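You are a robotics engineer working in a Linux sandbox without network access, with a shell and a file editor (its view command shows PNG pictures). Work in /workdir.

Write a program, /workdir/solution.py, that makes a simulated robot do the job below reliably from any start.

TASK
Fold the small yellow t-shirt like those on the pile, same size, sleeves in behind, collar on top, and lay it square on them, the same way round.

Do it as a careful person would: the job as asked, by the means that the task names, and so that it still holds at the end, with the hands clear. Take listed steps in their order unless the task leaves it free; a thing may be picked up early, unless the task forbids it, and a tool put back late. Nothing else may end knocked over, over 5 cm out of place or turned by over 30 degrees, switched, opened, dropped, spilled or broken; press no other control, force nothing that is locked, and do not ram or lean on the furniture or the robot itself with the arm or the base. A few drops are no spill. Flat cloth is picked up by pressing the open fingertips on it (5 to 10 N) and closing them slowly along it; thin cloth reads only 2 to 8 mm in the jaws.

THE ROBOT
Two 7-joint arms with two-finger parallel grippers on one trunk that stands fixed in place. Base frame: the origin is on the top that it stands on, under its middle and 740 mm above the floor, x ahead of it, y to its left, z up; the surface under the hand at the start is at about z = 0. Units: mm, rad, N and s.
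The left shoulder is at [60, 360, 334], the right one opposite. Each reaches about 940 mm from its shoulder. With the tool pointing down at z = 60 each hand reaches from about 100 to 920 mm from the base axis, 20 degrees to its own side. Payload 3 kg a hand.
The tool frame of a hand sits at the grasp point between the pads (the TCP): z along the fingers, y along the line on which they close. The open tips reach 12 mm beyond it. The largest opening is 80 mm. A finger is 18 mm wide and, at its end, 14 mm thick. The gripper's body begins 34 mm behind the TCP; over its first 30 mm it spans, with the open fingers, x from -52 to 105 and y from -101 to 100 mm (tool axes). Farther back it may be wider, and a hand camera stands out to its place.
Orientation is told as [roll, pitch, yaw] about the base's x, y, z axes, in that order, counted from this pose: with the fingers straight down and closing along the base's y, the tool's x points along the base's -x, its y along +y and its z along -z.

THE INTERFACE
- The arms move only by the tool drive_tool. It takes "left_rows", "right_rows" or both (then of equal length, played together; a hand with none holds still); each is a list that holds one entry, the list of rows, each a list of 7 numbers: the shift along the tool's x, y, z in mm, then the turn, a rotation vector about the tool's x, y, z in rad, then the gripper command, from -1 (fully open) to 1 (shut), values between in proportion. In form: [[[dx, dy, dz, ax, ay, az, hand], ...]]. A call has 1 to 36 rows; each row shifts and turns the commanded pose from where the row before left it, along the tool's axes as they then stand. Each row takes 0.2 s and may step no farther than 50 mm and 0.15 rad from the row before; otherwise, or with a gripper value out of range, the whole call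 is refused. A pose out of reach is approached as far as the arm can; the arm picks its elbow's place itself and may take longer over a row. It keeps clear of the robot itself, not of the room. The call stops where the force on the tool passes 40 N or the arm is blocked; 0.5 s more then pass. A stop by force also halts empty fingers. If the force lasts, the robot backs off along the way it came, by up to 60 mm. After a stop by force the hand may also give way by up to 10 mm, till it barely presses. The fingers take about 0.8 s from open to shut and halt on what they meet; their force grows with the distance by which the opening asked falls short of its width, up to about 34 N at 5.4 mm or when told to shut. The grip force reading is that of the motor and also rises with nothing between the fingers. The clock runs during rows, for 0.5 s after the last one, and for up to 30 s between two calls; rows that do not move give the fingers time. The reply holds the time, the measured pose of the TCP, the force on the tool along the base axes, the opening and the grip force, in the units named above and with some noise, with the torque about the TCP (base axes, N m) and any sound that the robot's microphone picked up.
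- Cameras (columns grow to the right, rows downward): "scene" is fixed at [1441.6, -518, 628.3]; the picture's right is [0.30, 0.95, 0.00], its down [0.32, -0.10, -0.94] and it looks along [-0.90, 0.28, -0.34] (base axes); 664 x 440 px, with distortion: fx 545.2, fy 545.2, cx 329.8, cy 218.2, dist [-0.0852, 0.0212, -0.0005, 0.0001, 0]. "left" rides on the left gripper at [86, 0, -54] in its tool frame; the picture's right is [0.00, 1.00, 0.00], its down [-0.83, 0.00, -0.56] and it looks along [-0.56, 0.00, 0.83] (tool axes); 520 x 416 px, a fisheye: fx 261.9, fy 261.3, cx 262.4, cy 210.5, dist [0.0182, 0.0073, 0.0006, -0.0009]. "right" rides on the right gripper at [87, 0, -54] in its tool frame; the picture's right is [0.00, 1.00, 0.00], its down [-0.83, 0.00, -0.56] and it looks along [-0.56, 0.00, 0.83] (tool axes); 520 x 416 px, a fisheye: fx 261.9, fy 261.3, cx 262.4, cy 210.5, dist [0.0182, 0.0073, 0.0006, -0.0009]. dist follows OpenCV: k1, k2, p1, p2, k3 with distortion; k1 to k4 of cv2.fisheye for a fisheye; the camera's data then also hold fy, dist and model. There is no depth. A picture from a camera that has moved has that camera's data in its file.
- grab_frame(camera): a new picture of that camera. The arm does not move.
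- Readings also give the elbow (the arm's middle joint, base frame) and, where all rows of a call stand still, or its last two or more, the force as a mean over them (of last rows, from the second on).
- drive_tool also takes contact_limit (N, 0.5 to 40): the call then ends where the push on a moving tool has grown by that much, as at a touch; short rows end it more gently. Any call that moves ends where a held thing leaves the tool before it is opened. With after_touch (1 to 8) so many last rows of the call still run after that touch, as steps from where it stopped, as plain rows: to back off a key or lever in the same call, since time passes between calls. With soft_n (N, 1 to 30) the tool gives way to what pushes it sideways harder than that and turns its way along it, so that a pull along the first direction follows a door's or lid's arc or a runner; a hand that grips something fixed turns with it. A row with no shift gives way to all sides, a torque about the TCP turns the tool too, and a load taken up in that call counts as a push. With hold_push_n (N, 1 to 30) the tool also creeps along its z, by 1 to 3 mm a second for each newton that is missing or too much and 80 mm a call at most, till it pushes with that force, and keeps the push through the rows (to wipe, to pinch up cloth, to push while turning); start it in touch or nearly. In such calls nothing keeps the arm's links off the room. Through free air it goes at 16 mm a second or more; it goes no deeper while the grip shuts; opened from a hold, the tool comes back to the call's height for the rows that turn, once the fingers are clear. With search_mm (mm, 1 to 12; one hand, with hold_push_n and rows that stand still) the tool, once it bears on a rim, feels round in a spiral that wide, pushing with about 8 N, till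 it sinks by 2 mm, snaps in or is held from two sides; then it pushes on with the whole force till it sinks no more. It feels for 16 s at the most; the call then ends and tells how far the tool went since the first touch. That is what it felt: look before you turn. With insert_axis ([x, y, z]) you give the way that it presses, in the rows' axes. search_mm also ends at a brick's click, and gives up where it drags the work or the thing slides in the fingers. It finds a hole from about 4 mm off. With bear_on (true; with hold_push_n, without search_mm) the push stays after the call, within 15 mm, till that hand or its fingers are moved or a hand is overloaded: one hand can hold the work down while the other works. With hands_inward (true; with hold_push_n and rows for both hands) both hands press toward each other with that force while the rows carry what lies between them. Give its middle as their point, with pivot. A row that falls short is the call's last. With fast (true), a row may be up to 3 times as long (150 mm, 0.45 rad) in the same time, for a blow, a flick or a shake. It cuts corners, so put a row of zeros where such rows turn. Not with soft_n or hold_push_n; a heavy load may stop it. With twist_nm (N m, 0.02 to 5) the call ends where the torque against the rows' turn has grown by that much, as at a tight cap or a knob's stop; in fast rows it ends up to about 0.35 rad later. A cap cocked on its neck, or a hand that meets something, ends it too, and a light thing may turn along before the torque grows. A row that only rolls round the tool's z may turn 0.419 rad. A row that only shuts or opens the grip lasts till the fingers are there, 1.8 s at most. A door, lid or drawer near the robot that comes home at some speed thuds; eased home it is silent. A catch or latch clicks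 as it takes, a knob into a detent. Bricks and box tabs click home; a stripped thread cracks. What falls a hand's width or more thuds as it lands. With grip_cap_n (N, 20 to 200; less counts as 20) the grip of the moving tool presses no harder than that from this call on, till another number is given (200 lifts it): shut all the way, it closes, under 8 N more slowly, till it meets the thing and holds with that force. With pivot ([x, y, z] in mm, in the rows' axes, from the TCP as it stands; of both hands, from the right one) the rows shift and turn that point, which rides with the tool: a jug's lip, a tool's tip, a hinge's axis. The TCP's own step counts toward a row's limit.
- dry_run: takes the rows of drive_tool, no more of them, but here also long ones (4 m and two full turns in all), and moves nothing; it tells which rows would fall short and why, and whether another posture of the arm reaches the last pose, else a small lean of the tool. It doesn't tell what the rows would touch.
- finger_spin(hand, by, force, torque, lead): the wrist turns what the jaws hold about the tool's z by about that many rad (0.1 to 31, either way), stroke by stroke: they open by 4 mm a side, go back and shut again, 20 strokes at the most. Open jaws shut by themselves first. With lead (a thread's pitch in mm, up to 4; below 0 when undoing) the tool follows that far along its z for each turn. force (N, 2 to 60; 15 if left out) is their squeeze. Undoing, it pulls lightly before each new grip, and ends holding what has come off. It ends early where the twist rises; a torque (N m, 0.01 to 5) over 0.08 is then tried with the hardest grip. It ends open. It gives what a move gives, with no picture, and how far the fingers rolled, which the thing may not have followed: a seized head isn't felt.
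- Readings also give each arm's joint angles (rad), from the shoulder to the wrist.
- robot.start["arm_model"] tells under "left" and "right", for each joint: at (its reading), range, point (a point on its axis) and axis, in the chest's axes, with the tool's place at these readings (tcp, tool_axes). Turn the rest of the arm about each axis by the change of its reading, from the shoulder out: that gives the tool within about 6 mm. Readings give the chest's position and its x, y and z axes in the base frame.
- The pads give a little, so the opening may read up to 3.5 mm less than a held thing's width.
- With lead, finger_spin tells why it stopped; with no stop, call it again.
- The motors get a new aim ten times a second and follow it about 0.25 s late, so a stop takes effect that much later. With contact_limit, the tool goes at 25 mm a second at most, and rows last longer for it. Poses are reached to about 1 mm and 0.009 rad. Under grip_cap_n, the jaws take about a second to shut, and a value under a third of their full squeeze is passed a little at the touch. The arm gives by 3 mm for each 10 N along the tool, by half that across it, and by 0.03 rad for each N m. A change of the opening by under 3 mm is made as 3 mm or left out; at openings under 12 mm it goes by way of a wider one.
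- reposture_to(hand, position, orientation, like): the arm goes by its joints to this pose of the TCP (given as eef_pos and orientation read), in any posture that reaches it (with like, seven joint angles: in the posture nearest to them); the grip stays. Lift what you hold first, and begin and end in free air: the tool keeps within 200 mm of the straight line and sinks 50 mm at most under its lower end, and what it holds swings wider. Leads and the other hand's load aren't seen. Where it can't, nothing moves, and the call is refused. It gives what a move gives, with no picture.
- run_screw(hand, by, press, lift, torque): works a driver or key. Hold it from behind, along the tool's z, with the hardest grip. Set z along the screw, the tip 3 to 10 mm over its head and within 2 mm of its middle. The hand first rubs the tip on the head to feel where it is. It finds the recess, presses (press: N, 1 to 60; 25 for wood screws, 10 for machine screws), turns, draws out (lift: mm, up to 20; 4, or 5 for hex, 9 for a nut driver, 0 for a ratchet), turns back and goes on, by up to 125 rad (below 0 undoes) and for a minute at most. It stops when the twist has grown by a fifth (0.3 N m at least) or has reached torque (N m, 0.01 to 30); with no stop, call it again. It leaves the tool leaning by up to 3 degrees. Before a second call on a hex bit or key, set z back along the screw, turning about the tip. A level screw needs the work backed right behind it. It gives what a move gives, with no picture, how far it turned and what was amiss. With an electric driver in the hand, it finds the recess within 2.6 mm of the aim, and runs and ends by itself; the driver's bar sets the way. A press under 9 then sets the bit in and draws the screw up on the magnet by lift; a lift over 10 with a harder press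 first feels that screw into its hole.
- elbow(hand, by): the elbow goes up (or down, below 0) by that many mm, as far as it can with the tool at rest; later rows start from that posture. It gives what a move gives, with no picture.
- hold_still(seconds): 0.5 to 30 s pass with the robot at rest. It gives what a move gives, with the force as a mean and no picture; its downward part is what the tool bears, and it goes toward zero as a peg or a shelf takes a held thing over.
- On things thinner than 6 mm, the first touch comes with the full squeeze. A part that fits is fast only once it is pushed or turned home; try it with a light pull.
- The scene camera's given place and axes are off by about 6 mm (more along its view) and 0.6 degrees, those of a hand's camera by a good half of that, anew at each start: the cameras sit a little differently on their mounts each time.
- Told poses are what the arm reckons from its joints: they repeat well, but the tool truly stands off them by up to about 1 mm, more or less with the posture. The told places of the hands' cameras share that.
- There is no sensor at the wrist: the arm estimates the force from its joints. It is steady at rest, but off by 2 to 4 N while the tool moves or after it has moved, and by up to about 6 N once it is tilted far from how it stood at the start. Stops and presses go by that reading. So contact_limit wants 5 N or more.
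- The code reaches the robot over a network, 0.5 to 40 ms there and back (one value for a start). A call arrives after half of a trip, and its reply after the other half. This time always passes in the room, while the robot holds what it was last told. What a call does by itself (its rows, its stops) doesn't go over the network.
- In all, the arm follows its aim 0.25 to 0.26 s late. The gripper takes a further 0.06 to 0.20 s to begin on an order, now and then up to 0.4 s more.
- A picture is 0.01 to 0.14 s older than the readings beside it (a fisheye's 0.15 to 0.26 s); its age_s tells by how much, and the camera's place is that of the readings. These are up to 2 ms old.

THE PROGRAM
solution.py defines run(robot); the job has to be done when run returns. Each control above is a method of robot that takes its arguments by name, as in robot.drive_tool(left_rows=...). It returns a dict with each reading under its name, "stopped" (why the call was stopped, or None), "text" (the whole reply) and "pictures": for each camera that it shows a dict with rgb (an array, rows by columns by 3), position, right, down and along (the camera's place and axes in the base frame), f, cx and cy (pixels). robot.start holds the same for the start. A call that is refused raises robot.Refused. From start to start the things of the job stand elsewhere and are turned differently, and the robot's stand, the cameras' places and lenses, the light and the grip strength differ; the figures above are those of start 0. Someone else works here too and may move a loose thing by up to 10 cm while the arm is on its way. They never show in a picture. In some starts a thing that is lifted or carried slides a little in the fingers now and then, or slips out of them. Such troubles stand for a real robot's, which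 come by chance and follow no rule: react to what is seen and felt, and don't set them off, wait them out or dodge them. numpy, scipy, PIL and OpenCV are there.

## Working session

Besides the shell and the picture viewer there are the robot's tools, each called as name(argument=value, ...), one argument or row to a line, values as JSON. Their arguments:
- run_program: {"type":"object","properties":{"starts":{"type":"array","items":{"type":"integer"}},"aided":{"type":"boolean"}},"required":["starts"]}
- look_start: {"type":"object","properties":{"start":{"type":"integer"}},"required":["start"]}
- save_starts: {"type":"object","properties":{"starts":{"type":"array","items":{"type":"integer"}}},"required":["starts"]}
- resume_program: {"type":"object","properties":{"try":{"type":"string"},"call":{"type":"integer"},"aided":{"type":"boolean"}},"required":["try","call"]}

Start 0 reads:
time_s: 0.0
left_eef_pos: [653.9, 24.2, 261.3]
left_orientation: [0.0, 0.0, 0.0]
left_ft_force: [0.0, 0.0, 0.0]
left_torque: [0.0, 0.0, 0.0]
left_grip_width: 79.9
left_grasp_force: 0.0
left_joint angles: [0.466, 0.473, 0.058, 1.593, -0.03, 1.077, 0.532]
left_elbow: [252.0, 257.9, 578.0]
right_eef_pos: [437.5, -509.6, 325.0]
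right_orientation: [0.0, 0.0, 0.0]
right_ft_force: [0.0, 0.0, 0.0]
right_torque: [0.0, 0.0, 0.0]
right_grip_width: 79.9
right_grasp_force: 0.0
right_joint angles: [-0.379, -0.422, 0.002, 2.525, 0.0, 1.038, -0.379]
right_elbow: [9.0, -340.0, 655.9]
chest position: [-0.0, 0.0, 334.2]
chest axes: [[1.0, 0.0, 0.0], [0.0, 1.0, 0.0], [0.0, 0.0, 1.0]]
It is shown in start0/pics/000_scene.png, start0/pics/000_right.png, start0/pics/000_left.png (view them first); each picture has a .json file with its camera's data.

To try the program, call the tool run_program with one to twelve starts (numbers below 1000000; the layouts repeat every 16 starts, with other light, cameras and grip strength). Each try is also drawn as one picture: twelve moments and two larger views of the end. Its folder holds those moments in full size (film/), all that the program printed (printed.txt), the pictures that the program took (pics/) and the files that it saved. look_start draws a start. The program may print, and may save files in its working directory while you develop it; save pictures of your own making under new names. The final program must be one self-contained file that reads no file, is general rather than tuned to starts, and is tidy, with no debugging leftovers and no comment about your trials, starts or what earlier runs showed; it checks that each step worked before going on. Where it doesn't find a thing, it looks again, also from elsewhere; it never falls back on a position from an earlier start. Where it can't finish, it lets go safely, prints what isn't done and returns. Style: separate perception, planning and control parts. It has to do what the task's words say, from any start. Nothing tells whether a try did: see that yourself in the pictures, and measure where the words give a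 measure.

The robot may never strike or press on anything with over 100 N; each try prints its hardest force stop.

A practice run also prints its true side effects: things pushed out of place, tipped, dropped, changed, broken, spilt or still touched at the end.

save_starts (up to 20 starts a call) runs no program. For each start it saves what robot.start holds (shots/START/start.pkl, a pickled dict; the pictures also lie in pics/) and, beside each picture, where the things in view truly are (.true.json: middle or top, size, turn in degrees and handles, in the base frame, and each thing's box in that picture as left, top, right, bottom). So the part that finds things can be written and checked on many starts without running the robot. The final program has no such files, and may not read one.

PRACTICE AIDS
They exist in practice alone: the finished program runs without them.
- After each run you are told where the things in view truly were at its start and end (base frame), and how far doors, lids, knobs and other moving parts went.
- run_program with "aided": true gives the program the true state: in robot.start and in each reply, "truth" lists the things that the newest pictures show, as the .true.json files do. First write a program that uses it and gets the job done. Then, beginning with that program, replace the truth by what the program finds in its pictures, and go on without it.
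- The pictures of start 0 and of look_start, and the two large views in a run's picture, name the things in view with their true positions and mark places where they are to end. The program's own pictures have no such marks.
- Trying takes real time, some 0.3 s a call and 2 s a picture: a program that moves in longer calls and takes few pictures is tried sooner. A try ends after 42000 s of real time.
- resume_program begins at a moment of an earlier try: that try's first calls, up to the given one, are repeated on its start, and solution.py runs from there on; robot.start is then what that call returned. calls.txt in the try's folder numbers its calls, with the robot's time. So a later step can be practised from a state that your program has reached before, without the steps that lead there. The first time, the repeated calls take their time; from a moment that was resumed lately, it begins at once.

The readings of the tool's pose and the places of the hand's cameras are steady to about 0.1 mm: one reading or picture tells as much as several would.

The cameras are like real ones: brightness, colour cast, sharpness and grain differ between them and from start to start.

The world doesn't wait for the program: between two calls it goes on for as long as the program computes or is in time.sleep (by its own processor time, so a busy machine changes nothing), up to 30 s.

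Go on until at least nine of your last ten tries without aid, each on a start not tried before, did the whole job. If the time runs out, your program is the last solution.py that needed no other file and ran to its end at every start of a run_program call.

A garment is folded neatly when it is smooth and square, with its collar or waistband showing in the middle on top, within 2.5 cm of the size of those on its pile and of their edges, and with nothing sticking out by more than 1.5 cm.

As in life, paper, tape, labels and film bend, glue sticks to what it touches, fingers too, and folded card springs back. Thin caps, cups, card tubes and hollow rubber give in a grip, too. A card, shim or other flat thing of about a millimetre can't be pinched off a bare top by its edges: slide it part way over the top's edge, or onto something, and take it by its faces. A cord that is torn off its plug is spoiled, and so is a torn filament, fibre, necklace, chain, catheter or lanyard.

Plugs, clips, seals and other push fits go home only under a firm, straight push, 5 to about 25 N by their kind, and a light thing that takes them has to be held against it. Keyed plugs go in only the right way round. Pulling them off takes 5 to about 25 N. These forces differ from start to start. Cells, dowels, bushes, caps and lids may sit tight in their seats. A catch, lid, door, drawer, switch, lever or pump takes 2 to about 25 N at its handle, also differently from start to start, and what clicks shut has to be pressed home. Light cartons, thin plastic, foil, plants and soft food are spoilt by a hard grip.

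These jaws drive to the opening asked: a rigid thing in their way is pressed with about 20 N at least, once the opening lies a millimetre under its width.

```bash
cd /workdir; ls -laR . | head -50; cat start0/pics/*.json; nproc; free -g; python3 -c "import cv2, scipy, numpy; print(cv2.__version__, scipy.__version__, numpy.__version__)"
```

```text
.:
total 16
drwxr-xr-x  4 agent agent 4096 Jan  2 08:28 .
drwxr-xr-x 22 root  root  4096 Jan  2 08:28 ..
drwxr-xr-x  2 agent agent 4096 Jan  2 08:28 pics
drwxr-xr-x  3 agent agent 4096 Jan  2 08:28 start0

./pics:
total 8
drwxr-xr-x 2 agent agent 4096 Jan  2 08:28 .
drwxr-xr-x 4 agent agent 4096 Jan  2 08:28 ..

./start0:
total 12
drwxr-xr-x 3 agent agent 4096 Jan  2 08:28 .
drwxr-xr-x 4 agent agent 4096 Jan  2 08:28 ..
drwxr-xr-x 2 agent agent 4096 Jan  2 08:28 pics

./start0/pics:
total 916
drwxr-xr-x 2 agent agent   4096 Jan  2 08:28 .
drwxr-xr-x 3 agent agent   4096 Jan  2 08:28 ..
-rw-r--r-- 1 agent agent    268 Jan  1  1970 000_left.json
-rw-r--r-- 1 agent agent 269477 Jan  1  1970 000_left.png
-rw-r--r-- 1 agent agent    267 Jan  1  1970 000_right.json
-rw-r--r-- 1 agent agent 285136 Jan  1  1970 000_right.png
-rw-r--r-- 1 agent agent    273 Jan  1  1970 000_scene.json
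-rw-r--r-- 1 agent agent 358165 Jan  1  1970 000_scene.png
{"position": [568.2, 23.9, 314.9], "right": [0.0002, 1.0, -0.0009], "down": [0.8275, 0.0003, 0.5615], "along": [0.5615, -0.0008, -0.8275], "f": 261.9, "cx": 262.4, "cy": 210.5, "fy": 261.3, "dist": [0.0182, 0.0073, 0.0006, -0.0009], "model": "fisheye", "age_s": 0.184}{"position": [351.3, -510.5, 378.6], "right": [0.0, 1.0, -0.0002], "down": [0.8275, 0.0001, 0.5614], "along": [0.5614, -0.0001, -0.8275], "f": 261.9, "cx": 262.4, "cy": 210.5, "fy": 261.3, "dist": [0.0182, 0.0073, 0.0006, -0.0009], "model": "fisheye", "age_s": 0.237}{"position": [1441.6, -518.0, 628.3], "right": [0.2973, 0.9548, 0.0], "down": [0.3209, -0.0999, -0.9418], "along": [-0.8992, 0.28, -0.3361], "f": 545.2, "cx": 329.8, "cy": 218.2, "fy": 545.2, "dist": [-0.0852, 0.0212, -0.0005, 0.0001, 0], "model": "radial", "age_s": 0.067}2
               total        used        free      shared  buff/cache   available
Mem:               3           0           3           0           0           3
Swap:              0           0           0
4.12.0 1.16.1 2.3.5
```

View /workdir/start0/pics/000_scene.png

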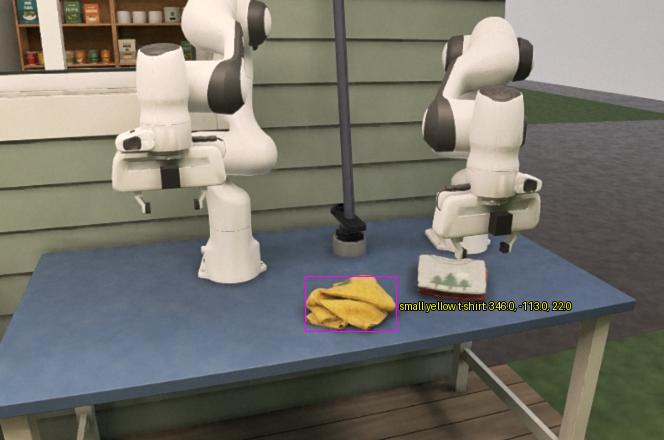

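View /workdir/start0/pics/000_left.png

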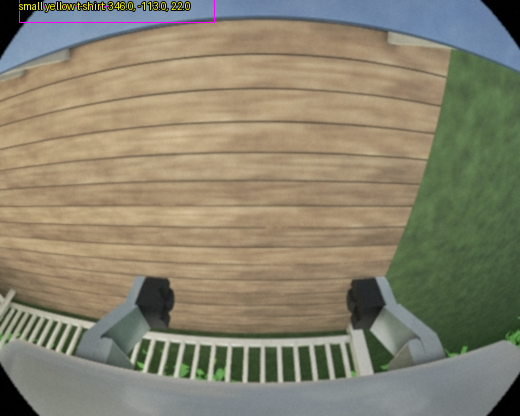

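View /workdir/start0/pics/000_right.png

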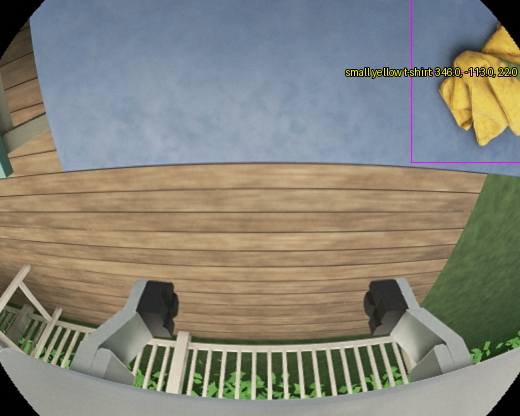

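save_starts(
  starts=[0,1,2,3,4,5,6,7,8,9,10,11,12,13,14,15],
)

```text
shots/0: start.pkl, pics/000_scene.true.json, pics/000_right.true.json, pics/000_left.true.json
shots/1: start.pkl, pics/000_scene.true.json, pics/000_right.true.json, pics/000_left.true.json
shots/2: start.pkl, pics/000_scene.true.json, pics/000_right.true.json, pics/000_left.true.json
shots/3: start.pkl, pics/000_scene.true.json, pics/000_right.true.json, pics/000_left.true.json
shots/4: start.pkl, pics/000_scene.true.json, pics/000_right.true.json, pics/000_left.true.json
shots/5: start.pkl, pics/000_scene.true.json, pics/000_right.true.json, pics/000_left.true.json
shots/6: start.pkl, pics/000_scene.true.json, pics/000_right.true.json, pics/000_left.true.json
shots/7: start.pkl, pics/000_scene.true.json, pics/000_right.true.json, pics/000_left.true.json
shots/8: start.pkl, pics/000_scene.true.json, pics/000_right.true.json, pics/000_left.true.json
shots/9: start.pkl, pics/000_scene.true.json, pics/000_right.true.json, pics/000_left.true.json
shots/10: start.pkl, pics/000_scene.true.json, pics/000_right.true.json, pics/000_left.true.json
shots/11: start.pkl, pics/000_scene.true.json, pics/000_right.true.json, pics/000_left.true.json
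shots/12: start.pkl, pics/000_scene.true.json, pics/000_right.true.json, pics/000_left.true.json
shots/13: start.pkl, pics/000_scene.true.json, pics/000_right.true.json, pics/000_left.true.json
shots/14: start.pkl, pics/000_scene.true.json, pics/000_right.true.json, pics/000_left.true.json
shots/15: start.pkl, pics/000_scene.true.json, pics/000_right.true.json, pics/000_left.true.json
```

```bash
cd /workdir; ls shots/0 shots/0/pics; for i in $(seq 0 15); do echo $i; cat shots/$i/pics/000_scene.true.json; echo; done; python3 -c "
import pickle
d=pickle.load(open('shots/0/start.pkl','rb'))
for k,v in d.items():
    if k=='pictures':
        for c,p in v.items(): print(c,{a:(b if a!='rgb' else b.shape) for a,b in p.items()})
    else: print(k,v)
"
pip list 2>/dev/null; which gcc g++ cc clang
```

```text
shots/0:
pics
start.pkl

shots/0/pics:
000_left.json
000_left.png
000_left.true.json
000_right.json
000_right.png
000_right.true.json
000_scene.json
000_scene.png
000_scene.true.json
0
{"time_s": 0.0, "things": [{"name": "small yellow t-shirt", "centre": [346.0, -113.0, 22.0], "corners": [[379.0, -237.0, 5.0], [458.0, -117.0, 15.0], [361.0, -19.0, 16.0], [236.0, -123.0, 11.0]], "top_z": 65.0, "own_corners": [[400.0, -99.0, 3.0], [341.0, -118.0, 2.0], [326.0, -46.0, 1.0], [368.0, -234.0, 2.0]], "lies_open": 0.22, "neck": [295.0, -138.0, 2.0], "box": [305, 276, 396, 331]}]}
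1
{"time_s": 0.0, "things": [{"name": "small yellow t-shirt", "centre": [283.0, 193.0, 22.0], "corners": [[304.0, 66.0, 5.0], [394.0, 178.0, 15.0], [307.0, 285.0, 17.0], [172.0, 193.0, 11.0]], "top_z": 65.0, "own_corners": [[338.0, 201.0, 3.0], [278.0, 189.0, 2.0], [269.0, 262.0, 1.0], [293.0, 70.0, 2.0]], "lies_open": 0.22, "neck": [229.0, 173.0, 2.0], "box": [191, 302, 336, 387]}, {"name": "folded white t-shirt", "centre": [324.0, 456.0, 31.0], "size": [189.0, 229.0, 21.0], "yaw": 86.0, "tilt": 0, "foot_top_z": [21.0, 42.0], "box": [385, 319, 528, 413]}, {"name": "folded red t-shirt", "centre": [314.0, 468.0, 10.0], "size": [189.0, 229.0, 21.0], "yaw": 83.0, "tilt": 0, "foot_top_z": [-2.0, 22.0], "box": [387, 343, 526, 427]}]}
2
{"time_s": 0.0, "things": [{"name": "small yellow t-shirt", "centre": [268.0, 20.0, 22.0], "corners": [[339.0, -88.0, 5.0], [375.0, 52.0, 15.0], [251.0, 114.0, 17.0], [167.0, -26.0, 11.0]], "top_z": 65.0, "own_corners": [[315.0, 50.0, 3.0], [265.0, 14.0, 2.0], [227.0, 77.0, 1.0], [327.0, -88.0, 2.0]], "lies_open": 0.22, "neck": [227.0, -21.0, 2.0], "box": [241, 291, 375, 375]}, {"name": "folded white t-shirt", "centre": [343.0, 318.0, 31.0], "size": [189.0, 229.0, 21.0], "yaw": 113.0, "tilt": 0, "foot_top_z": [21.0, 42.0], "box": [289, 234, 409, 279]}, {"name": "folded red t-shirt", "centre": [331.0, 321.0, 10.0], "size": [189.0, 229.0, 21.0], "yaw": 111.0, "tilt": 0, "foot_top_z": [-2.0, 22.0], "box": [287, 254, 403, 288]}]}
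3
{"time_s": 0.0, "things": [{"name": "small yellow t-shirt", "centre": [318.0, -200.0, 22.0], "corners": [[400.0, -298.0, 5.0], [421.0, -155.0, 15.0], [291.0, -108.0, 17.0], [223.0, -256.0, 11.0]], "top_z": 65.0, "own_corners": [[361.0, -164.0, 3.0], [315.0, -206.0, 2.0], [271.0, -148.0, 1.0], [389.0, -300.0, 2.0]], "lies_open": 0.22, "neck": [282.0, -245.0, 2.0], "box": [269, 292, 399, 375]}, {"name": "folded white t-shirt", "centre": [261.0, 118.0, 31.0], "size": [189.0, 229.0, 21.0], "yaw": 115.0, "tilt": 0, "foot_top_z": [21.0, 42.0], "box": [354, 254, 461, 290]}]}
4
{"time_s": 0.0, "things": [{"name": "small yellow t-shirt", "centre": [319.0, 73.0, 22.0], "corners": [[378.0, -41.0, 5.0], [429.0, 94.0, 15.0], [312.0, 168.0, 16.0], [214.0, 38.0, 11.0]], "top_z": 65.0, "own_corners": [[369.0, 98.0, 3.0], [315.0, 67.0, 2.0], [284.0, 134.0, 1.0], [367.0, -40.0, 2.0]], "lies_open": 0.22, "neck": [274.0, 37.0, 2.0], "box": [218, 290, 355, 375]}, {"name": "folded white t-shirt", "centre": [291.0, 416.0, 31.0], "size": [189.0, 229.0, 21.0], "yaw": 117.0, "tilt": 0, "foot_top_z": [21.0, 42.0], "box": [411, 271, 559, 336]}, {"name": "folded red t-shirt", "centre": [279.0, 422.0, 10.0], "size": [189.0, 229.0, 21.0], "yaw": 115.0, "tilt": 0, "foot_top_z": [-2.0, 22.0], "box": [410, 297, 557, 345]}]}
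5
{"time_s": 0.0, "things": [{"name": "small yellow t-shirt", "centre": [286.0, -69.0, 22.0], "corners": [[298.0, -197.0, 5.0], [396.0, -90.0, 15.0], [315.0, 22.0, 17.0], [175.0, -62.0, 11.0]], "top_z": 65.0, "own_corners": [[341.0, -64.0, 3.0], [280.0, -73.0, 2.0], [276.0, 0.0, 1.0], [288.0, -192.0, 2.0]], "lies_open": 0.22, "neck": [231.0, -86.0, 2.0], "box": [309, 284, 438, 369]}, {"name": "folded white t-shirt", "centre": [259.0, 178.0, 31.0], "size": [189.0, 229.0, 21.0], "yaw": 71.0, "tilt": 0, "foot_top_z": [21.0, 42.0], "box": [415, 252, 541, 311]}, {"name": "folded red t-shirt", "centre": [253.0, 187.0, 10.0], "size": [189.0, 229.0, 21.0], "yaw": 69.0, "tilt": 0, "foot_top_z": [-2.0, 22.0], "box": [417, 266, 538, 319]}]}
6
{"time_s": 0.0, "things": [{"name": "small yellow t-shirt", "centre": [280.0, 208.0, 22.0], "corners": [[337.0, 93.0, 5.0], [390.0, 227.0, 15.0], [275.0, 303.0, 17.0], [174.0, 176.0, 11.0]], "top_z": 65.0, "own_corners": [[330.0, 232.0, 3.0], [276.0, 202.0, 2.0], [247.0, 270.0, 1.0], [326.0, 94.0, 2.0]], "lies_open": 0.22, "neck": [235.0, 172.0, 2.0], "box": [276, 296, 403, 360]}, {"name": "folded white t-shirt", "centre": [299.0, 481.0, 31.0], "size": [189.0, 229.0, 21.0], "yaw": 85.0, "tilt": 0, "foot_top_z": [21.0, 42.0], "box": [396, 333, 588, 432]}, {"name": "folded red t-shirt", "centre": [289.0, 494.0, 10.0], "size": [189.0, 229.0, 21.0], "yaw": 82.0, "tilt": 0, "foot_top_z": [-2.0, 22.0], "box": [401, 383, 593, 448]}]}
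7
{"time_s": 0.0, "things": [{"name": "small yellow t-shirt", "centre": [229.0, -4.0, 22.0], "corners": [[302.0, -110.0, 5.0], [335.0, 31.0, 15.0], [210.0, 89.0, 16.0], [129.0, -52.0, 11.0]], "top_z": 65.0, "own_corners": [[275.0, 27.0, 3.0], [226.0, -11.0, 2.0], [186.0, 52.0, 1.0], [291.0, -110.0, 2.0]], "lies_open": 0.22, "neck": [189.0, -46.0, 2.0], "box": [299, 287, 444, 374]}, {"name": "folded white t-shirt", "centre": [342.0, 236.0, 31.0], "size": [189.0, 229.0, 21.0], "yaw": 83.0, "tilt": 0, "foot_top_z": [21.0, 42.0], "box": [460, 336, 623, 448]}, {"name": "folded red t-shirt", "centre": [333.0, 251.0, 10.0], "size": [189.0, 229.0, 21.0], "yaw": 80.0, "tilt": 0, "foot_top_z": [-2.0, 22.0], "box": [461, 381, 626, 448]}]}
8
{"time_s": 0.0, "things": [{"name": "small yellow t-shirt", "centre": [351.0, -195.0, 22.0], "corners": [[383.0, -320.0, 5.0], [463.0, -199.0, 15.0], [366.0, -101.0, 17.0], [241.0, -205.0, 11.0]], "top_z": 65.0, "own_corners": [[405.0, -182.0, 3.0], [346.0, -200.0, 2.0], [331.0, -128.0, 1.0], [372.0, -316.0, 2.0]], "lies_open": 0.22, "neck": [300.0, -220.0, 2.0], "box": [267, 306, 428, 391]}, {"name": "folded white t-shirt", "centre": [258.0, 98.0, 31.0], "size": [189.0, 229.0, 21.0], "yaw": 123.0, "tilt": 0, "foot_top_z": [21.0, 42.0], "box": [490, 305, 671, 378]}, {"name": "folded red t-shirt", "centre": [246.0, 103.0, 10.0], "size": [189.0, 229.0, 21.0], "yaw": 121.0, "tilt": 0, "foot_top_z": [-2.0, 22.0], "box": [492, 324, 671, 390]}]}
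9
{"time_s": 0.0, "things": [{"name": "small yellow t-shirt", "centre": [344.0, 44.0, 22.0], "corners": [[388.0, -77.0, 5.0], [456.0, 51.0, 15.0], [350.0, 139.0, 17.0], [235.0, 23.0, 11.0]], "top_z": 65.0, "own_corners": [[397.0, 63.0, 3.0], [340.0, 39.0, 2.0], [318.0, 109.0, 1.0], [377.0, -74.0, 2.0]], "lies_open": 0.22, "neck": [295.0, 14.0, 2.0], "box": [287, 287, 419, 369]}, {"name": "folded white t-shirt", "centre": [316.0, 295.0, 31.0], "size": [189.0, 229.0, 21.0], "yaw": 64.0, "tilt": 0, "foot_top_z": [21.0, 42.0], "box": [441, 274, 549, 339]}, {"name": "folded red t-shirt", "centre": [311.0, 302.0, 10.0], "size": [189.0, 229.0, 21.0], "yaw": 62.0, "tilt": 0, "foot_top_z": [-2.0, 22.0], "box": [442, 295, 551, 350]}]}
10
{"time_s": 0.0, "things": [{"name": "small yellow t-shirt", "centre": [269.0, 10.0, 22.0], "corners": [[329.0, -104.0, 5.0], [379.0, 32.0, 15.0], [261.0, 105.0, 16.0], [164.0, -26.0, 11.0]], "top_z": 65.0, "own_corners": [[318.0, 36.0, 3.0], [265.0, 4.0, 2.0], [233.0, 71.0, 1.0], [318.0, -103.0, 2.0]], "lies_open": 0.22, "neck": [225.0, -27.0, 2.0], "box": [308, 266, 396, 320]}, {"name": "folded white t-shirt", "centre": [310.0, 245.0, 31.0], "size": [189.0, 229.0, 21.0], "yaw": 77.0, "tilt": 0, "foot_top_z": [21.0, 42.0], "box": [414, 272, 495, 318]}, {"name": "folded red t-shirt", "centre": [302.0, 257.0, 10.0], "size": [189.0, 229.0, 21.0], "yaw": 75.0, "tilt": 0, "foot_top_z": [-2.0, 22.0], "box": [418, 304, 494, 325]}]}
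11
{"time_s": 0.0, "things": [{"name": "small yellow t-shirt", "centre": [302.0, 200.0, 22.0], "corners": [[392.0, 108.0, 5.0], [401.0, 252.0, 15.0], [268.0, 289.0, 16.0], [211.0, 136.0, 11.0]], "top_z": 65.0, "own_corners": [[342.0, 238.0, 3.0], [300.0, 193.0, 2.0], [251.0, 248.0, 1.0], [381.0, 105.0, 2.0]], "lies_open": 0.22, "neck": [270.0, 152.0, 2.0], "box": [250, 287, 395, 395]}, {"name": "folded white t-shirt", "centre": [349.0, 407.0, 31.0], "size": [189.0, 229.0, 21.0], "yaw": 86.0, "tilt": 0, "foot_top_z": [21.0, 42.0], "box": [356, 259, 510, 335]}, {"name": "folded red t-shirt", "centre": [339.0, 420.0, 10.0], "size": [189.0, 229.0, 21.0], "yaw": 83.0, "tilt": 0, "foot_top_z": [-2.0, 22.0], "box": [356, 290, 507, 343]}]}
12
{"time_s": 0.0, "things": [{"name": "small yellow t-shirt", "centre": [258.0, 17.0, 22.0], "corners": [[328.0, -92.0, 5.0], [366.0, 48.0, 15.0], [243.0, 111.0, 16.0], [156.0, -28.0, 11.0]], "top_z": 65.0, "own_corners": [[305.0, 46.0, 3.0], [255.0, 11.0, 2.0], [218.0, 74.0, 1.0], [316.0, -92.0, 2.0]], "lies_open": 0.22, "neck": [217.0, -24.0, 2.0], "box": [265, 299, 400, 378]}, {"name": "folded white t-shirt", "centre": [304.0, 263.0, 31.0], "size": [189.0, 229.0, 21.0], "yaw": 90.0, "tilt": 0, "foot_top_z": [21.0, 42.0], "box": [359, 280, 489, 321]}, {"name": "folded red t-shirt", "centre": [294.0, 272.0, 10.0], "size": [189.0, 229.0, 21.0], "yaw": 87.0, "tilt": 0, "foot_top_z": [-2.0, 22.0], "box": [358, 304, 487, 331]}]}
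13
{"time_s": 0.0, "things": [{"name": "small yellow t-shirt", "centre": [274.0, 73.0, 22.0], "corners": [[312.0, -50.0, 5.0], [386.0, 74.0, 15.0], [284.0, 168.0, 17.0], [164.0, 58.0, 11.0]], "top_z": 65.0, "own_corners": [[327.0, 89.0, 3.0], [269.0, 68.0, 2.0], [250.0, 139.0, 1.0], [301.0, -47.0, 2.0]], "lies_open": 0.22, "neck": [223.0, 45.0, 2.0], "box": [200, 294, 335, 368]}, {"name": "folded white t-shirt", "centre": [333.0, 419.0, 31.0], "size": [189.0, 229.0, 21.0], "yaw": 66.0, "tilt": 0, "foot_top_z": [21.0, 42.0], "box": [425, 295, 546, 348]}, {"name": "folded red t-shirt", "centre": [328.0, 425.0, 10.0], "size": [189.0, 229.0, 21.0], "yaw": 64.0, "tilt": 0, "foot_top_z": [-2.0, 22.0], "box": [432, 320, 545, 359]}]}
14
{"time_s": 0.0, "things": [{"name": "small yellow t-shirt", "centre": [279.0, -28.0, 22.0], "corners": [[288.0, -157.0, 5.0], [388.0, -53.0, 15.0], [311.0, 62.0, 17.0], [169.0, -18.0, 11.0]], "top_z": 65.0, "own_corners": [[335.0, -25.0, 3.0], [273.0, -32.0, 2.0], [272.0, 42.0, 1.0], [278.0, -151.0, 2.0]], "lies_open": 0.22, "neck": [224.0, -44.0, 2.0], "box": [270, 289, 398, 368]}, {"name": "folded white t-shirt", "centre": [313.0, 217.0, 31.0], "size": [189.0, 229.0, 21.0], "yaw": 83.0, "tilt": 0, "foot_top_z": [21.0, 42.0], "box": [438, 297, 559, 385]}, {"name": "folded red t-shirt", "centre": [304.0, 232.0, 10.0], "size": [189.0, 229.0, 21.0], "yaw": 81.0, "tilt": 0, "foot_top_z": [-2.0, 22.0], "box": [440, 321, 557, 396]}]}
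15
{"time_s": 0.0, "things": [{"name": "small yellow t-shirt", "centre": [297.0, 238.0, 22.0], "corners": [[301.0, 109.0, 5.0], [405.0, 210.0, 15.0], [331.0, 327.0, 16.0], [186.0, 251.0, 11.0]], "top_z": 65.0, "own_corners": [[352.0, 239.0, 3.0], [291.0, 234.0, 2.0], [291.0, 308.0, 1.0], [291.0, 115.0, 2.0]], "lies_open": 0.22, "neck": [241.0, 224.0, 2.0], "box": [271, 299, 398, 375]}, {"name": "folded white t-shirt", "centre": [238.0, 542.0, 31.0], "size": [189.0, 229.0, 21.0], "yaw": 98.0, "tilt": 0, "foot_top_z": [21.0, 42.0], "box": [460, 293, 594, 362]}, {"name": "folded red t-shirt", "centre": [224.0, 543.0, 10.0], "size": [189.0, 229.0, 21.0], "yaw": 95.0, "tilt": 0, "foot_top_z": [-2.0, 22.0], "box": [462, 303, 591, 371]}]}
stopped None
text time_s: 0.0
left_eef_pos: [653.9, 24.2, 261.3]
left_orientation: [0.0, 0.0, 0.0]
left_ft_force: [0.0, 0.0, 0.0]
left_torque: [0.0, 0.0, 0.0]
left_grip_width: 79.9
left_grasp_force: 0.0
left_joint angles: [0.466, 0.473, 0.058, 1.593, -0.03, 1.077, 0.532]
left_elbow: [252.0, 257.9, 578.0]
right_eef_pos: [437.5, -509.6, 325.0]
right_orientation: [0.0, 0.0, 0.0]
right_ft_force: [0.0, 0.0, 0.0]
right_torque: [0.0, 0.0, 0.0]
right_grip_width: 79.9
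right_grasp_force: 0.0
right_joint angles: [-0.379, -0.422, 0.002, 2.525, 0.0, 1.038, -0.379]
right_elbow: [9.0, -340.0, 655.9]
chest position: [-0.0, 0.0, 334.2]
chest axes: [[1.0, 0.0, 0.0], [0.0, 1.0, 0.0], [0.0, 0.0, 1.0]]
time_s 0.0
left_eef_pos [653.9, 24.2, 261.3]
left_orientation [0.0, 0.0, 0.0]
left_ft_force [0.0, 0.0, 0.0]
left_torque [0.0, 0.0, 0.0]
left_grip_width 79.9
left_grasp_force 0.0
left_joint angles [0.466, 0.473, 0.058, 1.593, -0.03, 1.077, 0.532]
left_elbow [252.0, 257.9, 578.0]
right_eef_pos [437.5, -509.6, 325.0]
right_orientation [0.0, 0.0, 0.0]
right_ft_force [0.0, 0.0, 0.0]
right_torque [0.0, 0.0, 0.0]
right_grip_width 79.9
right_grasp_force 0.0
right_joint angles [-0.379, -0.422, 0.002, 2.525, 0.0, 1.038, -0.379]
right_elbow [9.0, -340.0, 655.9]
chest position [-0.0, 0.0, 334.2]
chest axes [[1.0, 0.0, 0.0], [0.0, 1.0, 0.0], [0.0, 0.0, 1.0]]
scene {'position': array([1441.6, -518. ,  628.3]), 'right': array([0.2973, 0.9548, 0.    ]), 'down': array([ 0.3209, -0.0999, -0.9418]), 'along': array([-0.8992,  0.28  , -0.3361]), 'f': 545.2, 'cx': 329.8, 'cy': 218.2, 'fy': 545.2, 'dist': array([-0.0852,  0.0212, -0.0005,  0.0001,  0.    ]), 'model': 'radial', 'age_s': 0.067, 'rgb': (440, 664, 3)}
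right {'position': array([ 351.3, -510.5,  378.6]), 'right': array([ 0.e+00,  1.e+00, -2.e-04]), 'down': array([8.275e-01, 1.000e-04, 5.614e-01]), 'along': array([ 5.614e-01, -1.000e-04, -8.275e-01]), 'f': 261.9, 'cx': 262.4, 'cy': 210.5, 'fy': 261.3, 'dist': array([ 0.0182,  0.0073,  0.0006, -0.0009]), 'model': 'fisheye', 'age_s': 0.237, 'rgb': (416, 520, 3)}
left {'position': array([568.2,  23.9, 314.9]), 'right': array([ 2.e-04,  1.e+00, -9.e-04]), 'down': array([8.275e-01, 3.000e-04, 5.615e-01]), 'along': array([ 5.615e-01, -8.000e-04, -8.275e-01]), 'f': 261.9, 'cx': 262.4, 'cy': 210.5, 'fy': 261.3, 'dist': array([ 0.0182,  0.0073,  0.0006, -0.0009]), 'model': 'fisheye', 'age_s': 0.184, 'rgb': (416, 520, 3)}
arm_model {'left': {'at': [0.4667, 0.47281, 0.05707, 1.59314, -0.02915, 1.07704, 0.53145], 'range': [[-2.86234, 2.86234], [-1.72788, 1.72788], [-2.86234, 2.86234], [0.10472, 3.03687], [-2.86234, 2.86234], [-0.57596, 3.12414], [-3.64774, 2.07694]], 'point': [[60.0, 360.0, 0.0], [60.0, 360.0, 0.0], [188.5, 295.2, 281.4], [251.9, 258.0, 243.9], [578.2, 68.9, 134.3], [578.2, 68.9, 134.3], [654.0, 24.3, 27.2]], 'axis': [[0.0, 0.0, -1.0], [0.45, 0.893, 0.0], [-0.4067, 0.2049, -0.8903], [0.4946, 0.8687, -0.026], [-0.7588, 0.4463, 0.4745], [0.5068, 0.8621, -0.0004], [0.0007, 0.0001, 1.0]], 'slides': [False, False, False, False, False, False, False], 'tcp': [653.9, 24.3, -72.8], 'tool_axes': [[-1.0, -0.0001, 0.0007], [-0.0001, 1.0, -0.0001], [-0.0007, -0.0001, -1.0]]}, 'right': {'at': [-0.37909, -0.42289, 0.0014, 2.52619, 0.0007, 1.03917, -0.37821], 'range': [[-2.86234, 2.86234], [-1.72788, 1.72788], [-2.86234, 2.86234], [0.10472, 3.03687], [-2.86234, 2.86234], [-0.57596, 3.12414], [-3.64774, 2.07694]], 'point': [[60.0, -360.0, 0.0], [60.0, -360.0, 0.0], [-60.5, -312.0, 288.2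], [9.5, -339.7, 322.1], [355.9, -477.3, 198.2], [355.9, -477.3, 198.2], [437.6, -509.8, 91.1]], 'axis': [[0.0, 0.0, 1.0], [0.3701, 0.929, 0.0], [-0.3813, 0.1519, 0.9119], [0.3689, 0.9295, -0.0006], [0.8007, -0.3181, -0.5076], [0.3692, 0.9293, 0.0], [-0.0007, 0.0003, -1.0]], 'slides': [False, False, False, False, False, False, False], 'tcp': [437.5, -509.7, -8.9], 'tool_axes': [[-1.0, 0.0, 0.0007], [0.0, 1.0, 0.0003], [-0.0007, 0.0003, -1.0]]}}which: no gcc in (/usr/local/sbin:/usr/local/bin:/usr/sbin:/usr/bin:/sbin:/bin)
which: no g++ in (/usr/local/sbin:/usr/local/bin:/usr/sbin:/usr/bin:/sbin:/bin)
which: no cc in (/usr/local/sbin:/usr/local/bin:/usr/sbin:/usr/bin:/sbin:/bin)
which: no clang in (/usr/local/sbin:/usr/local/bin:/usr/sbin:/usr/bin:/sbin:/bin)
```

```bash
cd /workdir; mkdir -p tmp; python3 -c "
import pickle,cv2,numpy as np
for g in range(2):
    ims=[]
    for i in range(8*g,8*g+8):
        d=pickle.load(open(f'shots/{i}/start.pkl','rb'))
        p=d['pictures']['scene']
        im=p['rgb'][:,:,::-1].copy()
        cv2.putText(im,str(i),(10,30),0,1,(0,0,255),2)
        ims.append(im)
        print(i,p['position'],p['along'],p['f'],im.shape,d['left_eef_pos'],d['right_eef_pos'],d['chest position'] if 'chest position' in d else '')
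    cv2.imwrite(f'tmp/all{g}.png',np.vstack([np.hstack(ims[2*r:2*r+2]) for r in range(4)]))
"
```

```text
0 [1441.6 -518.   628.3] [-0.8992  0.28   -0.3361] 545.2 (440, 664, 3) [653.9, 24.2, 261.3] [437.5, -509.6, 325.0] [-0.0, 0.0, 334.2]
1 [1013.4  398.4  414.4] [-0.9519 -0.1541 -0.2649] 545.2 (440, 664, 3) [436.1, 511.2, 345.3] [477.5, 87.6, 265.1] [0.1, 0.0, 334.0]
2 [ 284.2 -755.7  445.3] [ 0.0227  0.9551 -0.2953] 545.2 (440, 664, 3) [537.2, 158.9, 268.1] [488.4, -226.2, 295.4] [-0.1, -0.0, 333.8]
3 [ 872.6 -841.6  398.6] [-0.6301  0.7439 -0.2226] 545.2 (440, 664, 3) [554.2, -76.9, 291.4] [378.9, -536.6, 292.8] [0.1, 0.1, 334.0]
4 [1082.3  -21.3  418.8] [-0.9441  0.1964 -0.2649] 545.2 (440, 664, 3) [552.9, 365.0, 262.0] [567.5, -136.2, 313.5] [0.1, 0.1, 333.9]
5 [ 930.7 -525.   516.5] [-0.8119  0.4541 -0.367 ] 545.2 (440, 664, 3) [484.7, 12.4, 298.7] [474.2, -464.3, 345.7] [-0.0, 0.0, 333.9]
6 [934.2 767.2 360.8] [-0.7284 -0.6612 -0.1796] 545.2 (440, 664, 3) [356.6, 509.1, 344.4] [564.3, 109.2, 266.1] [0.0, -0.1, 334.2]
7 [977.7 173.7 435.7] [-0.9017 -0.3223 -0.2881] 545.2 (440, 664, 3) [484.5, 174.1, 345.1] [501.1, -221.5, 285.4] [0.1, 0.0, 333.9]
8 [1052.7   -5.5  313.2] [-0.9386 -0.3097 -0.1522] 545.2 (440, 664, 3) [556.0, -29.1, 300.8] [373.5, -456.2, 333.1] [-0.0, 0.1, 333.8]
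9 [1111.3  -75.   443.6] [-0.9533  0.09   -0.2883] 519.4 (440, 664, 3) [572.6, 246.4, 311.3] [480.5, -298.6, 361.1] [0.1, -0.1, 333.9]
10 [1466.7 -170.1  603.1] [-0.9452  0.0856 -0.3151] 545.2 (440, 664, 3) [549.2, 198.3, 283.7] [609.6, -342.7, 347.4] [0.1, -0.1, 334.1]
11 [ 813.4 -286.3  469.2] [-0.6693  0.6603 -0.3406] 545.2 (440, 664, 3) [436.8, 495.1, 362.1] [555.1, 69.1, 331.2] [0.1, -0.0, 334.0]
12 [ 734.8 -694.   321.5] [-0.5598  0.8173 -0.1362] 545.2 (440, 664, 3) [619.6, 156.4, 271.0] [521.3, -205.4, 338.9] [0.0, -0.1, 334.1]
13 [1103.4  -65.8  356.1] [-0.9482  0.2625 -0.1788] 545.2 (440, 664, 3) [488.1, 349.8, 294.4] [589.7, -93.4, 341.0] [-0.0, -0.1, 333.9]
14 [1075.3   35.   528.7] [-0.923  -0.098  -0.3722] 545.2 (440, 664, 3) [599.8, 185.7, 324.5] [541.8, -272.2, 257.3] [-0.0, -0.1, 333.9]
15 [1106.2  338.9  509.4] [-0.9281 -0.15   -0.3407] 545.2 (440, 664, 3) [434.7, 501.5, 288.9] [601.5, 29.7, 361.6] [0.0, 0.1, 334.2]
```

View /workdir/tmp/all0.png

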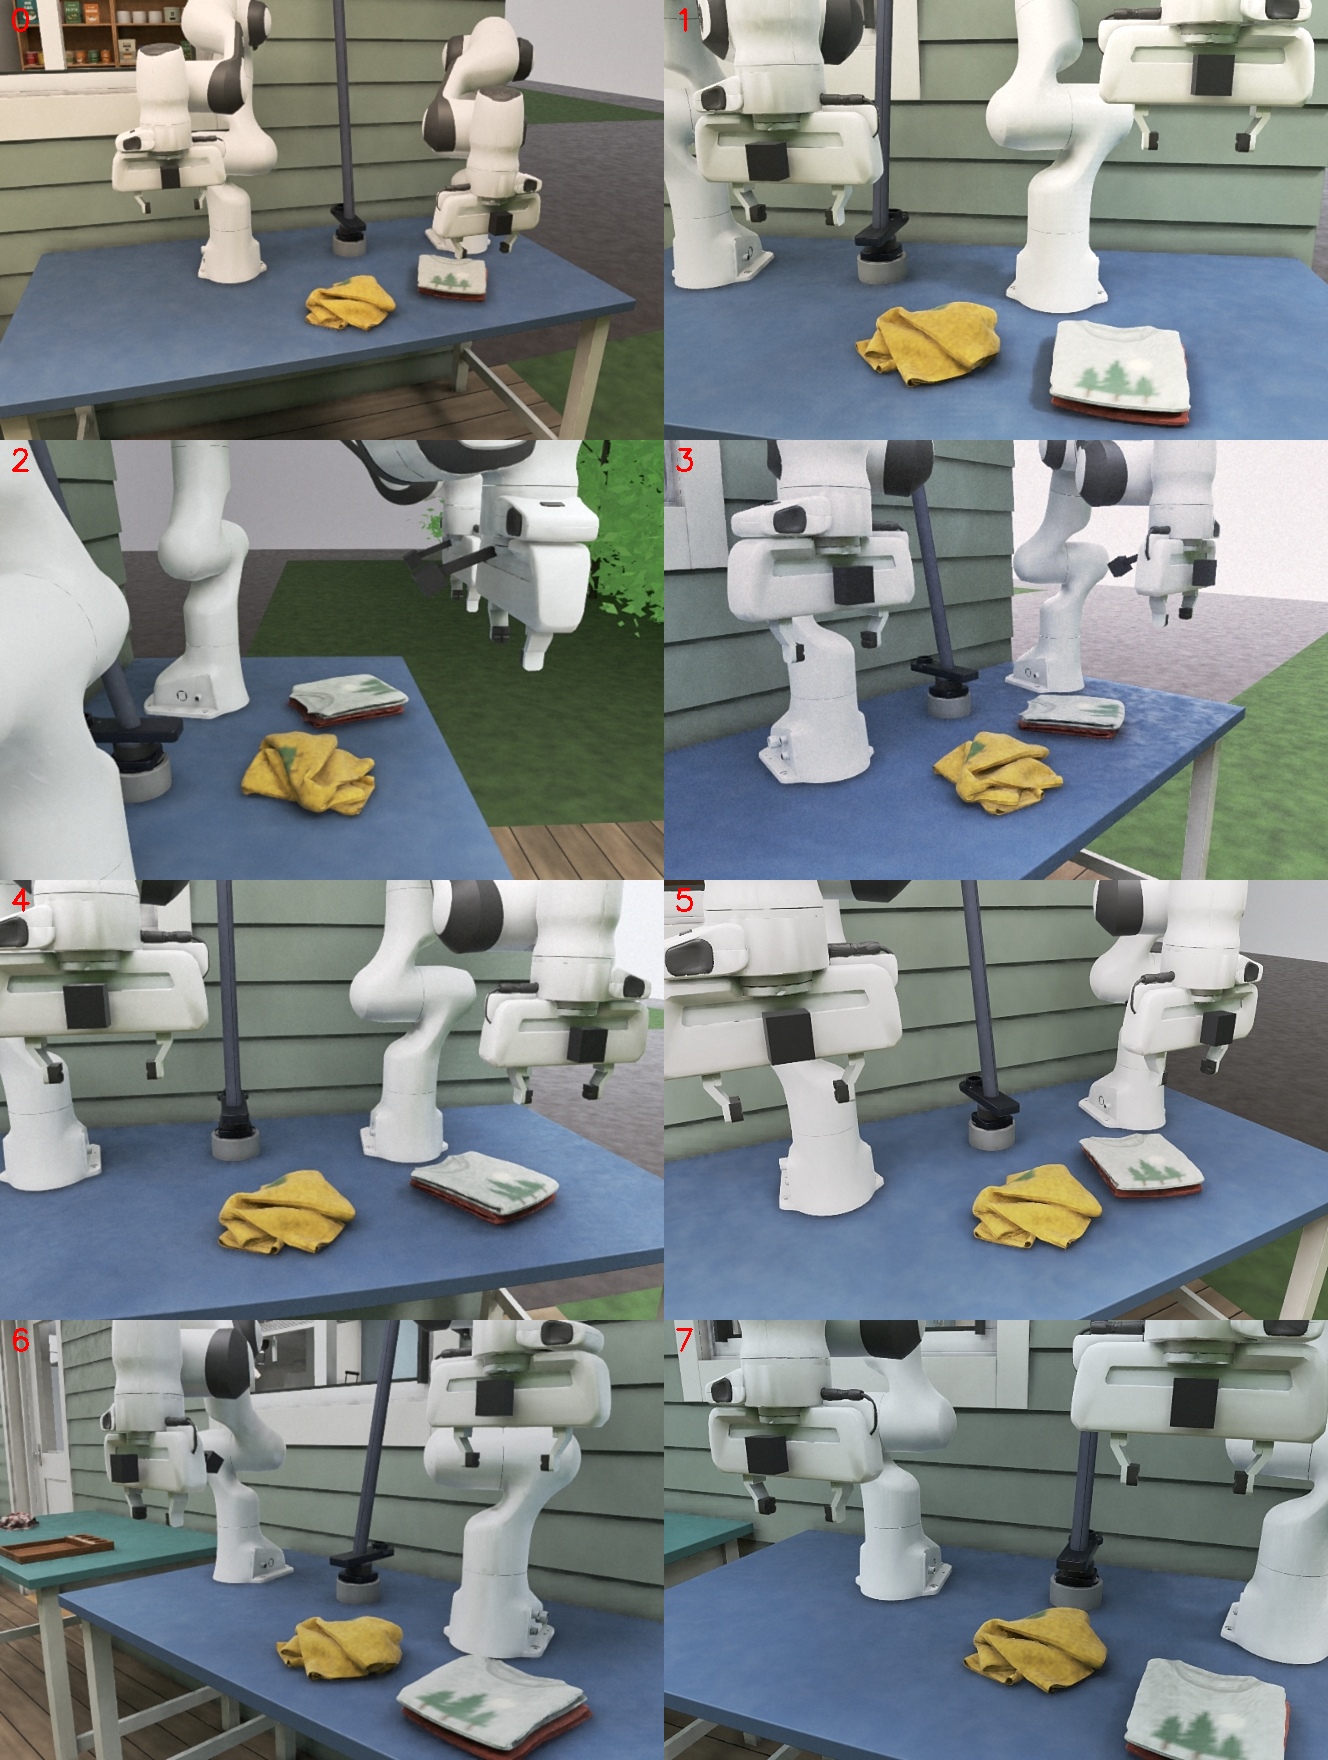

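View /workdir/tmp/all1.png

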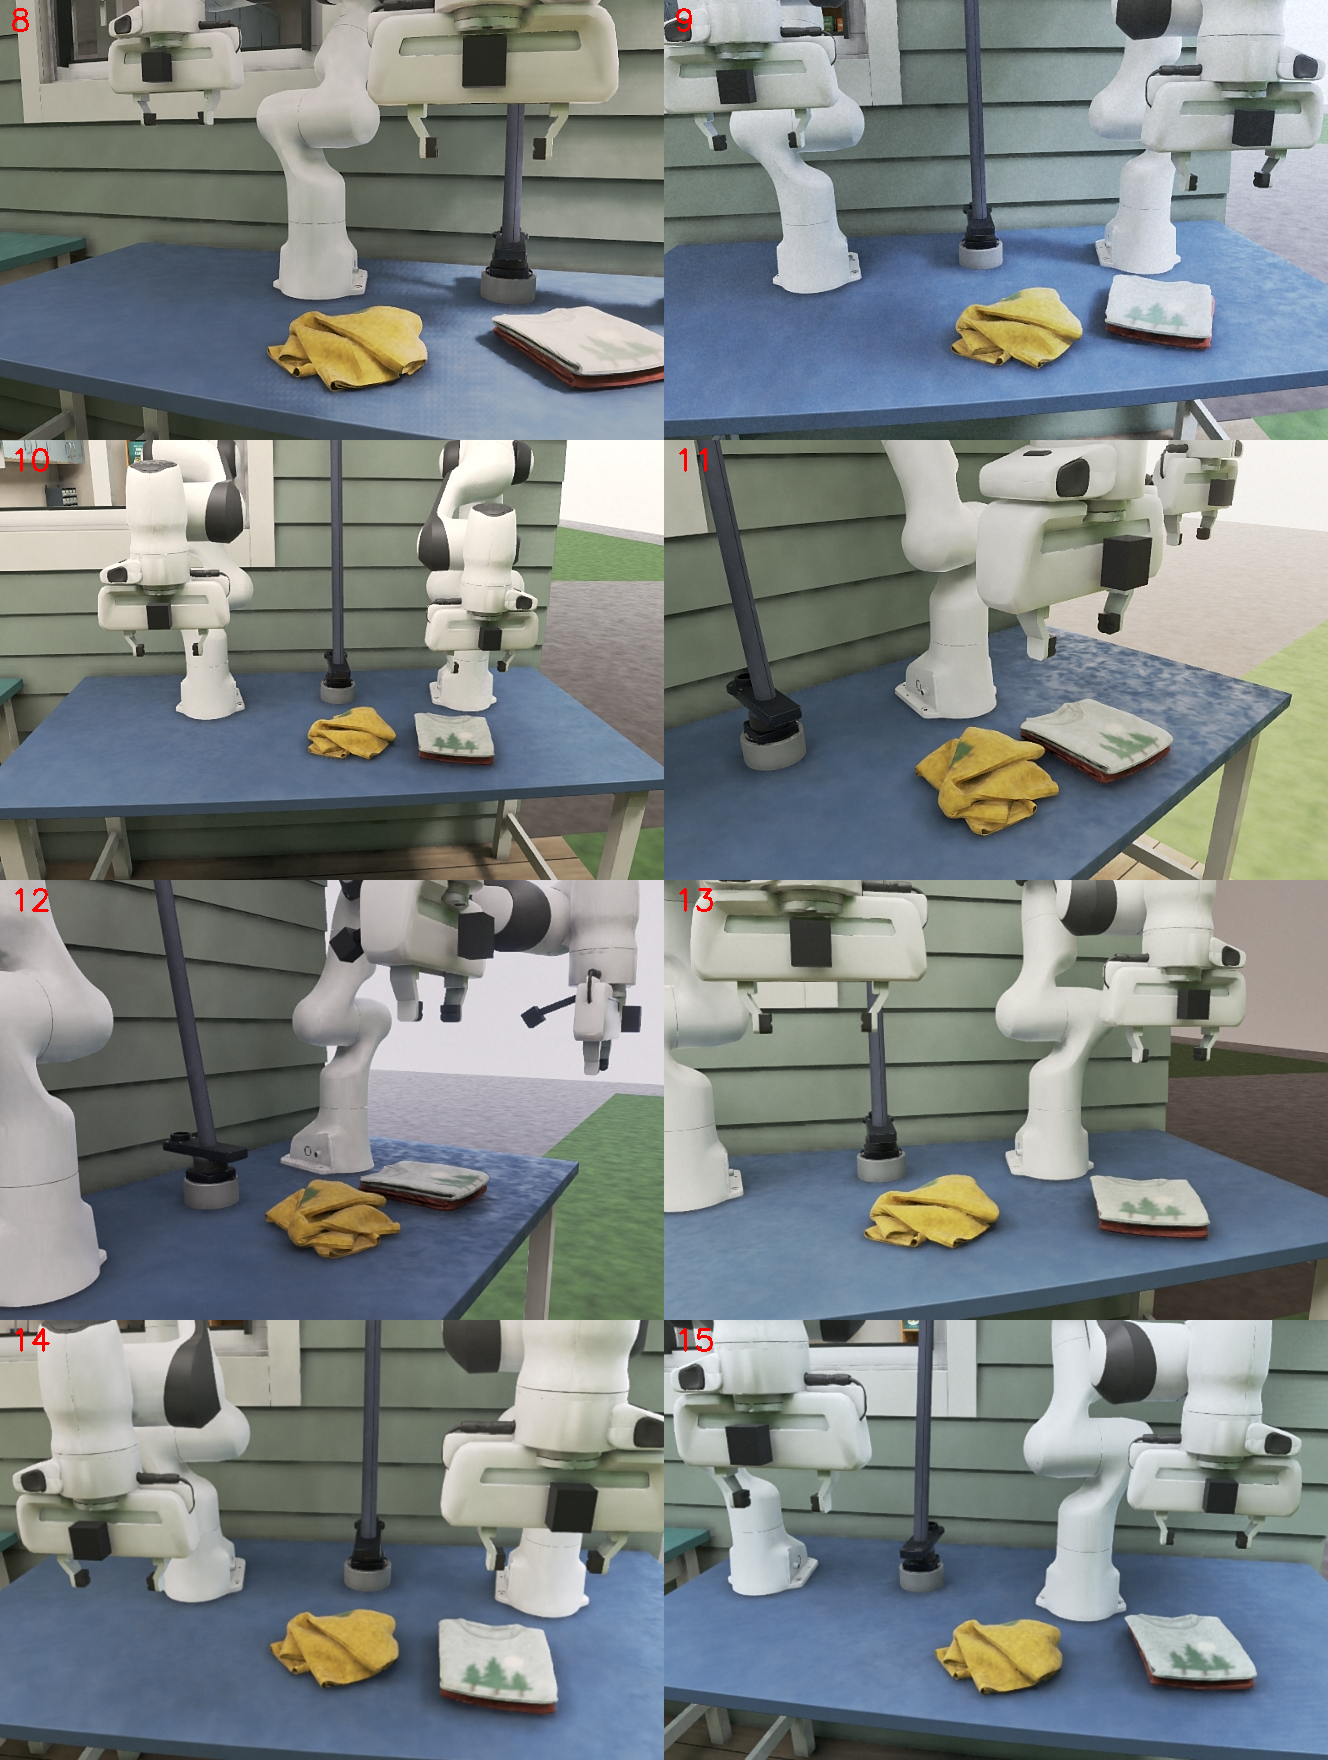

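```bash
mkdir -p /workdir/dev && cd /workdir && cat > dev/base.py <<'EOF'
import time
import numpy as np
import cv2
from scipy.spatial.transform import Rotation as Rot

HANDS = ("left", "right")
DOWN = np.diag([-1.0, 1.0, -1.0])


def rpy(roll=0.0, pitch=0.0, yaw=0.0):
    return Rot.from_euler("xyz", [roll, pitch, yaw]).as_matrix() @ DOWN


class Arms:
    def __init__(self, robot):
        self.robot = robot
        self.state = dict(robot.start)
        self.grip = {h: (-1.0 if self.state[h + "_grip_width"] > 70 else 1.0 if self.state[h + "_grip_width"] < 25 else 1 - self.state[h + "_grip_width"] / 40) for h in HANDS}

    def pos(self, h):
        return np.array(self.state[h + "_eef_pos"], float)

    def rot(self, h):
        return rpy(*self.state[h + "_orientation"])

    def width(self, h):
        return self.state[h + "_grip_width"]

    def force(self, h):
        return np.array(self.state[h + "_ft_force"], float)

    def drive(self, rows, **opts):
        reply = self.robot.drive_tool(**{h + "_rows": [[[float(v) for v in r] for r in rr]] for h, rr in rows.items()}, **opts)
        self.state.update(reply)
        for h, rr in rows.items():
            self.grip[h] = rr[-1][6]
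        return reply

    def rows_for(self, h, poses, grips=None):
        p, R = self.pos(h), self.rot(h)
        rows = []
        for i, (q, S) in enumerate(poses):
            g = self.grip[h] if grips is None else grips[i]
            rows.append([*(R.T @ (q - p)), *Rot.from_matrix(R.T @ S).as_rotvec(), g])
            p, R = q, S
        return rows

    def go(self, step=45.0, turn=0.14, grip=None, **kw):
        """kw: left=/right= list of (pos, R) waypoints (same count); other keys are options."""
        paths = {h: kw.pop(h) for h in HANDS if h in kw}
        paths = {h: ([w] if isinstance(w, tuple) else w) for h, w in paths.items()}
        cur = {h: (self.pos(h), self.rot(h)) for h in paths}
        out = {h: [] for h in paths}
        for k in range(len(next(iter(paths.values())))):
            n = 1
            seg = {}
            for h in paths:
                q, S = paths[h][k]
                q = cur[h][0] if q is None else np.array(q, float)
                S = cur[h][1] if S is None else S
                w = Rot.from_matrix(S @ cur[h][1].T).as_rotvec()
                seg[h] = (q, S, w)
                n = max(n, int(np.ceil(np.linalg.norm(q - cur[h][0]) / step)), int(np.ceil(np.linalg.norm(w) / turn)))
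            for h in paths:
                q, S, w = seg[h]
                p, R = cur[h]
                for i in range(1, n + 1):
                    out[h].append((p + (q - p) * i / n, Rot.from_rotvec(w * i / n).as_matrix() @ R))
                cur[h] = (q, S)
        total = len(next(iter(out.values())))
        if grip:
            self.grip.update(grip)
        for a in range(0, total, 36):
            reply = self.drive({h: self.rows_for(h, out[h][a:a + 36]) for h in out}, **kw)
            if reply["stopped"]:
                break
        return reply

    def still(self, hands, n=2, grip=None, **opts):
        return self.drive({h: [[0] * 6 + [self.grip[h] if grip is None else grip]] * n for h in hands}, **opts)

    def look(self, cam):
        r = self.robot.grab_frame(camera=cam)
        return r["pictures"][cam]

    def show(self, tag=""):
        s = self.state
        print(tag, "t=%.1f real=%.0f" % (s["time_s"], time.time() - T0), "stopped=", s["stopped"], *[f"\n    {h}: {s[h+'_eef_pos']} {s[h+'_orientation']} F{s[h+'_ft_force']} w{s[h+'_grip_width']} g{s[h+'_grasp_force']} q{s[h+'_joint angles']}" for h in HANDS], flush=True)


T0 = time.time()
EOF
cat > dev/e1.py <<'EOF'
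def run(robot):
    import os, sys
    print(os.getcwd(), os.listdir('.'), sys.version)
    A = Arms(robot)
    A.show()
    tr = robot.start.get("truth"); print(tr)
    look = rpy(0, 0.596, 0)
    r = A.go(left=((300, 300, 430), look), right=((300, -150, 430), look))
    print(r["text"]); print(r.keys(), r["pictures"].keys())
    A.show()
    for c in ("left", "right", "scene"):
        p = A.look(c); print(c, p["position"], p["along"], time.time() - T0)
    r = A.go(left=((280, 230, 250), look), right=((330, -113, 200), look))
    A.show()
    for c in ("left", "right"):
        p = A.look(c); print(c, p["position"], p["along"], time.time() - T0)
    r = A.go(right=((330, -113, 120), rpy(0, 0.4, 0)))
    A.look("right")
    A.show()
EOF
cat dev/base.py dev/e1.py > solution.py
```

```text
(no output)
```

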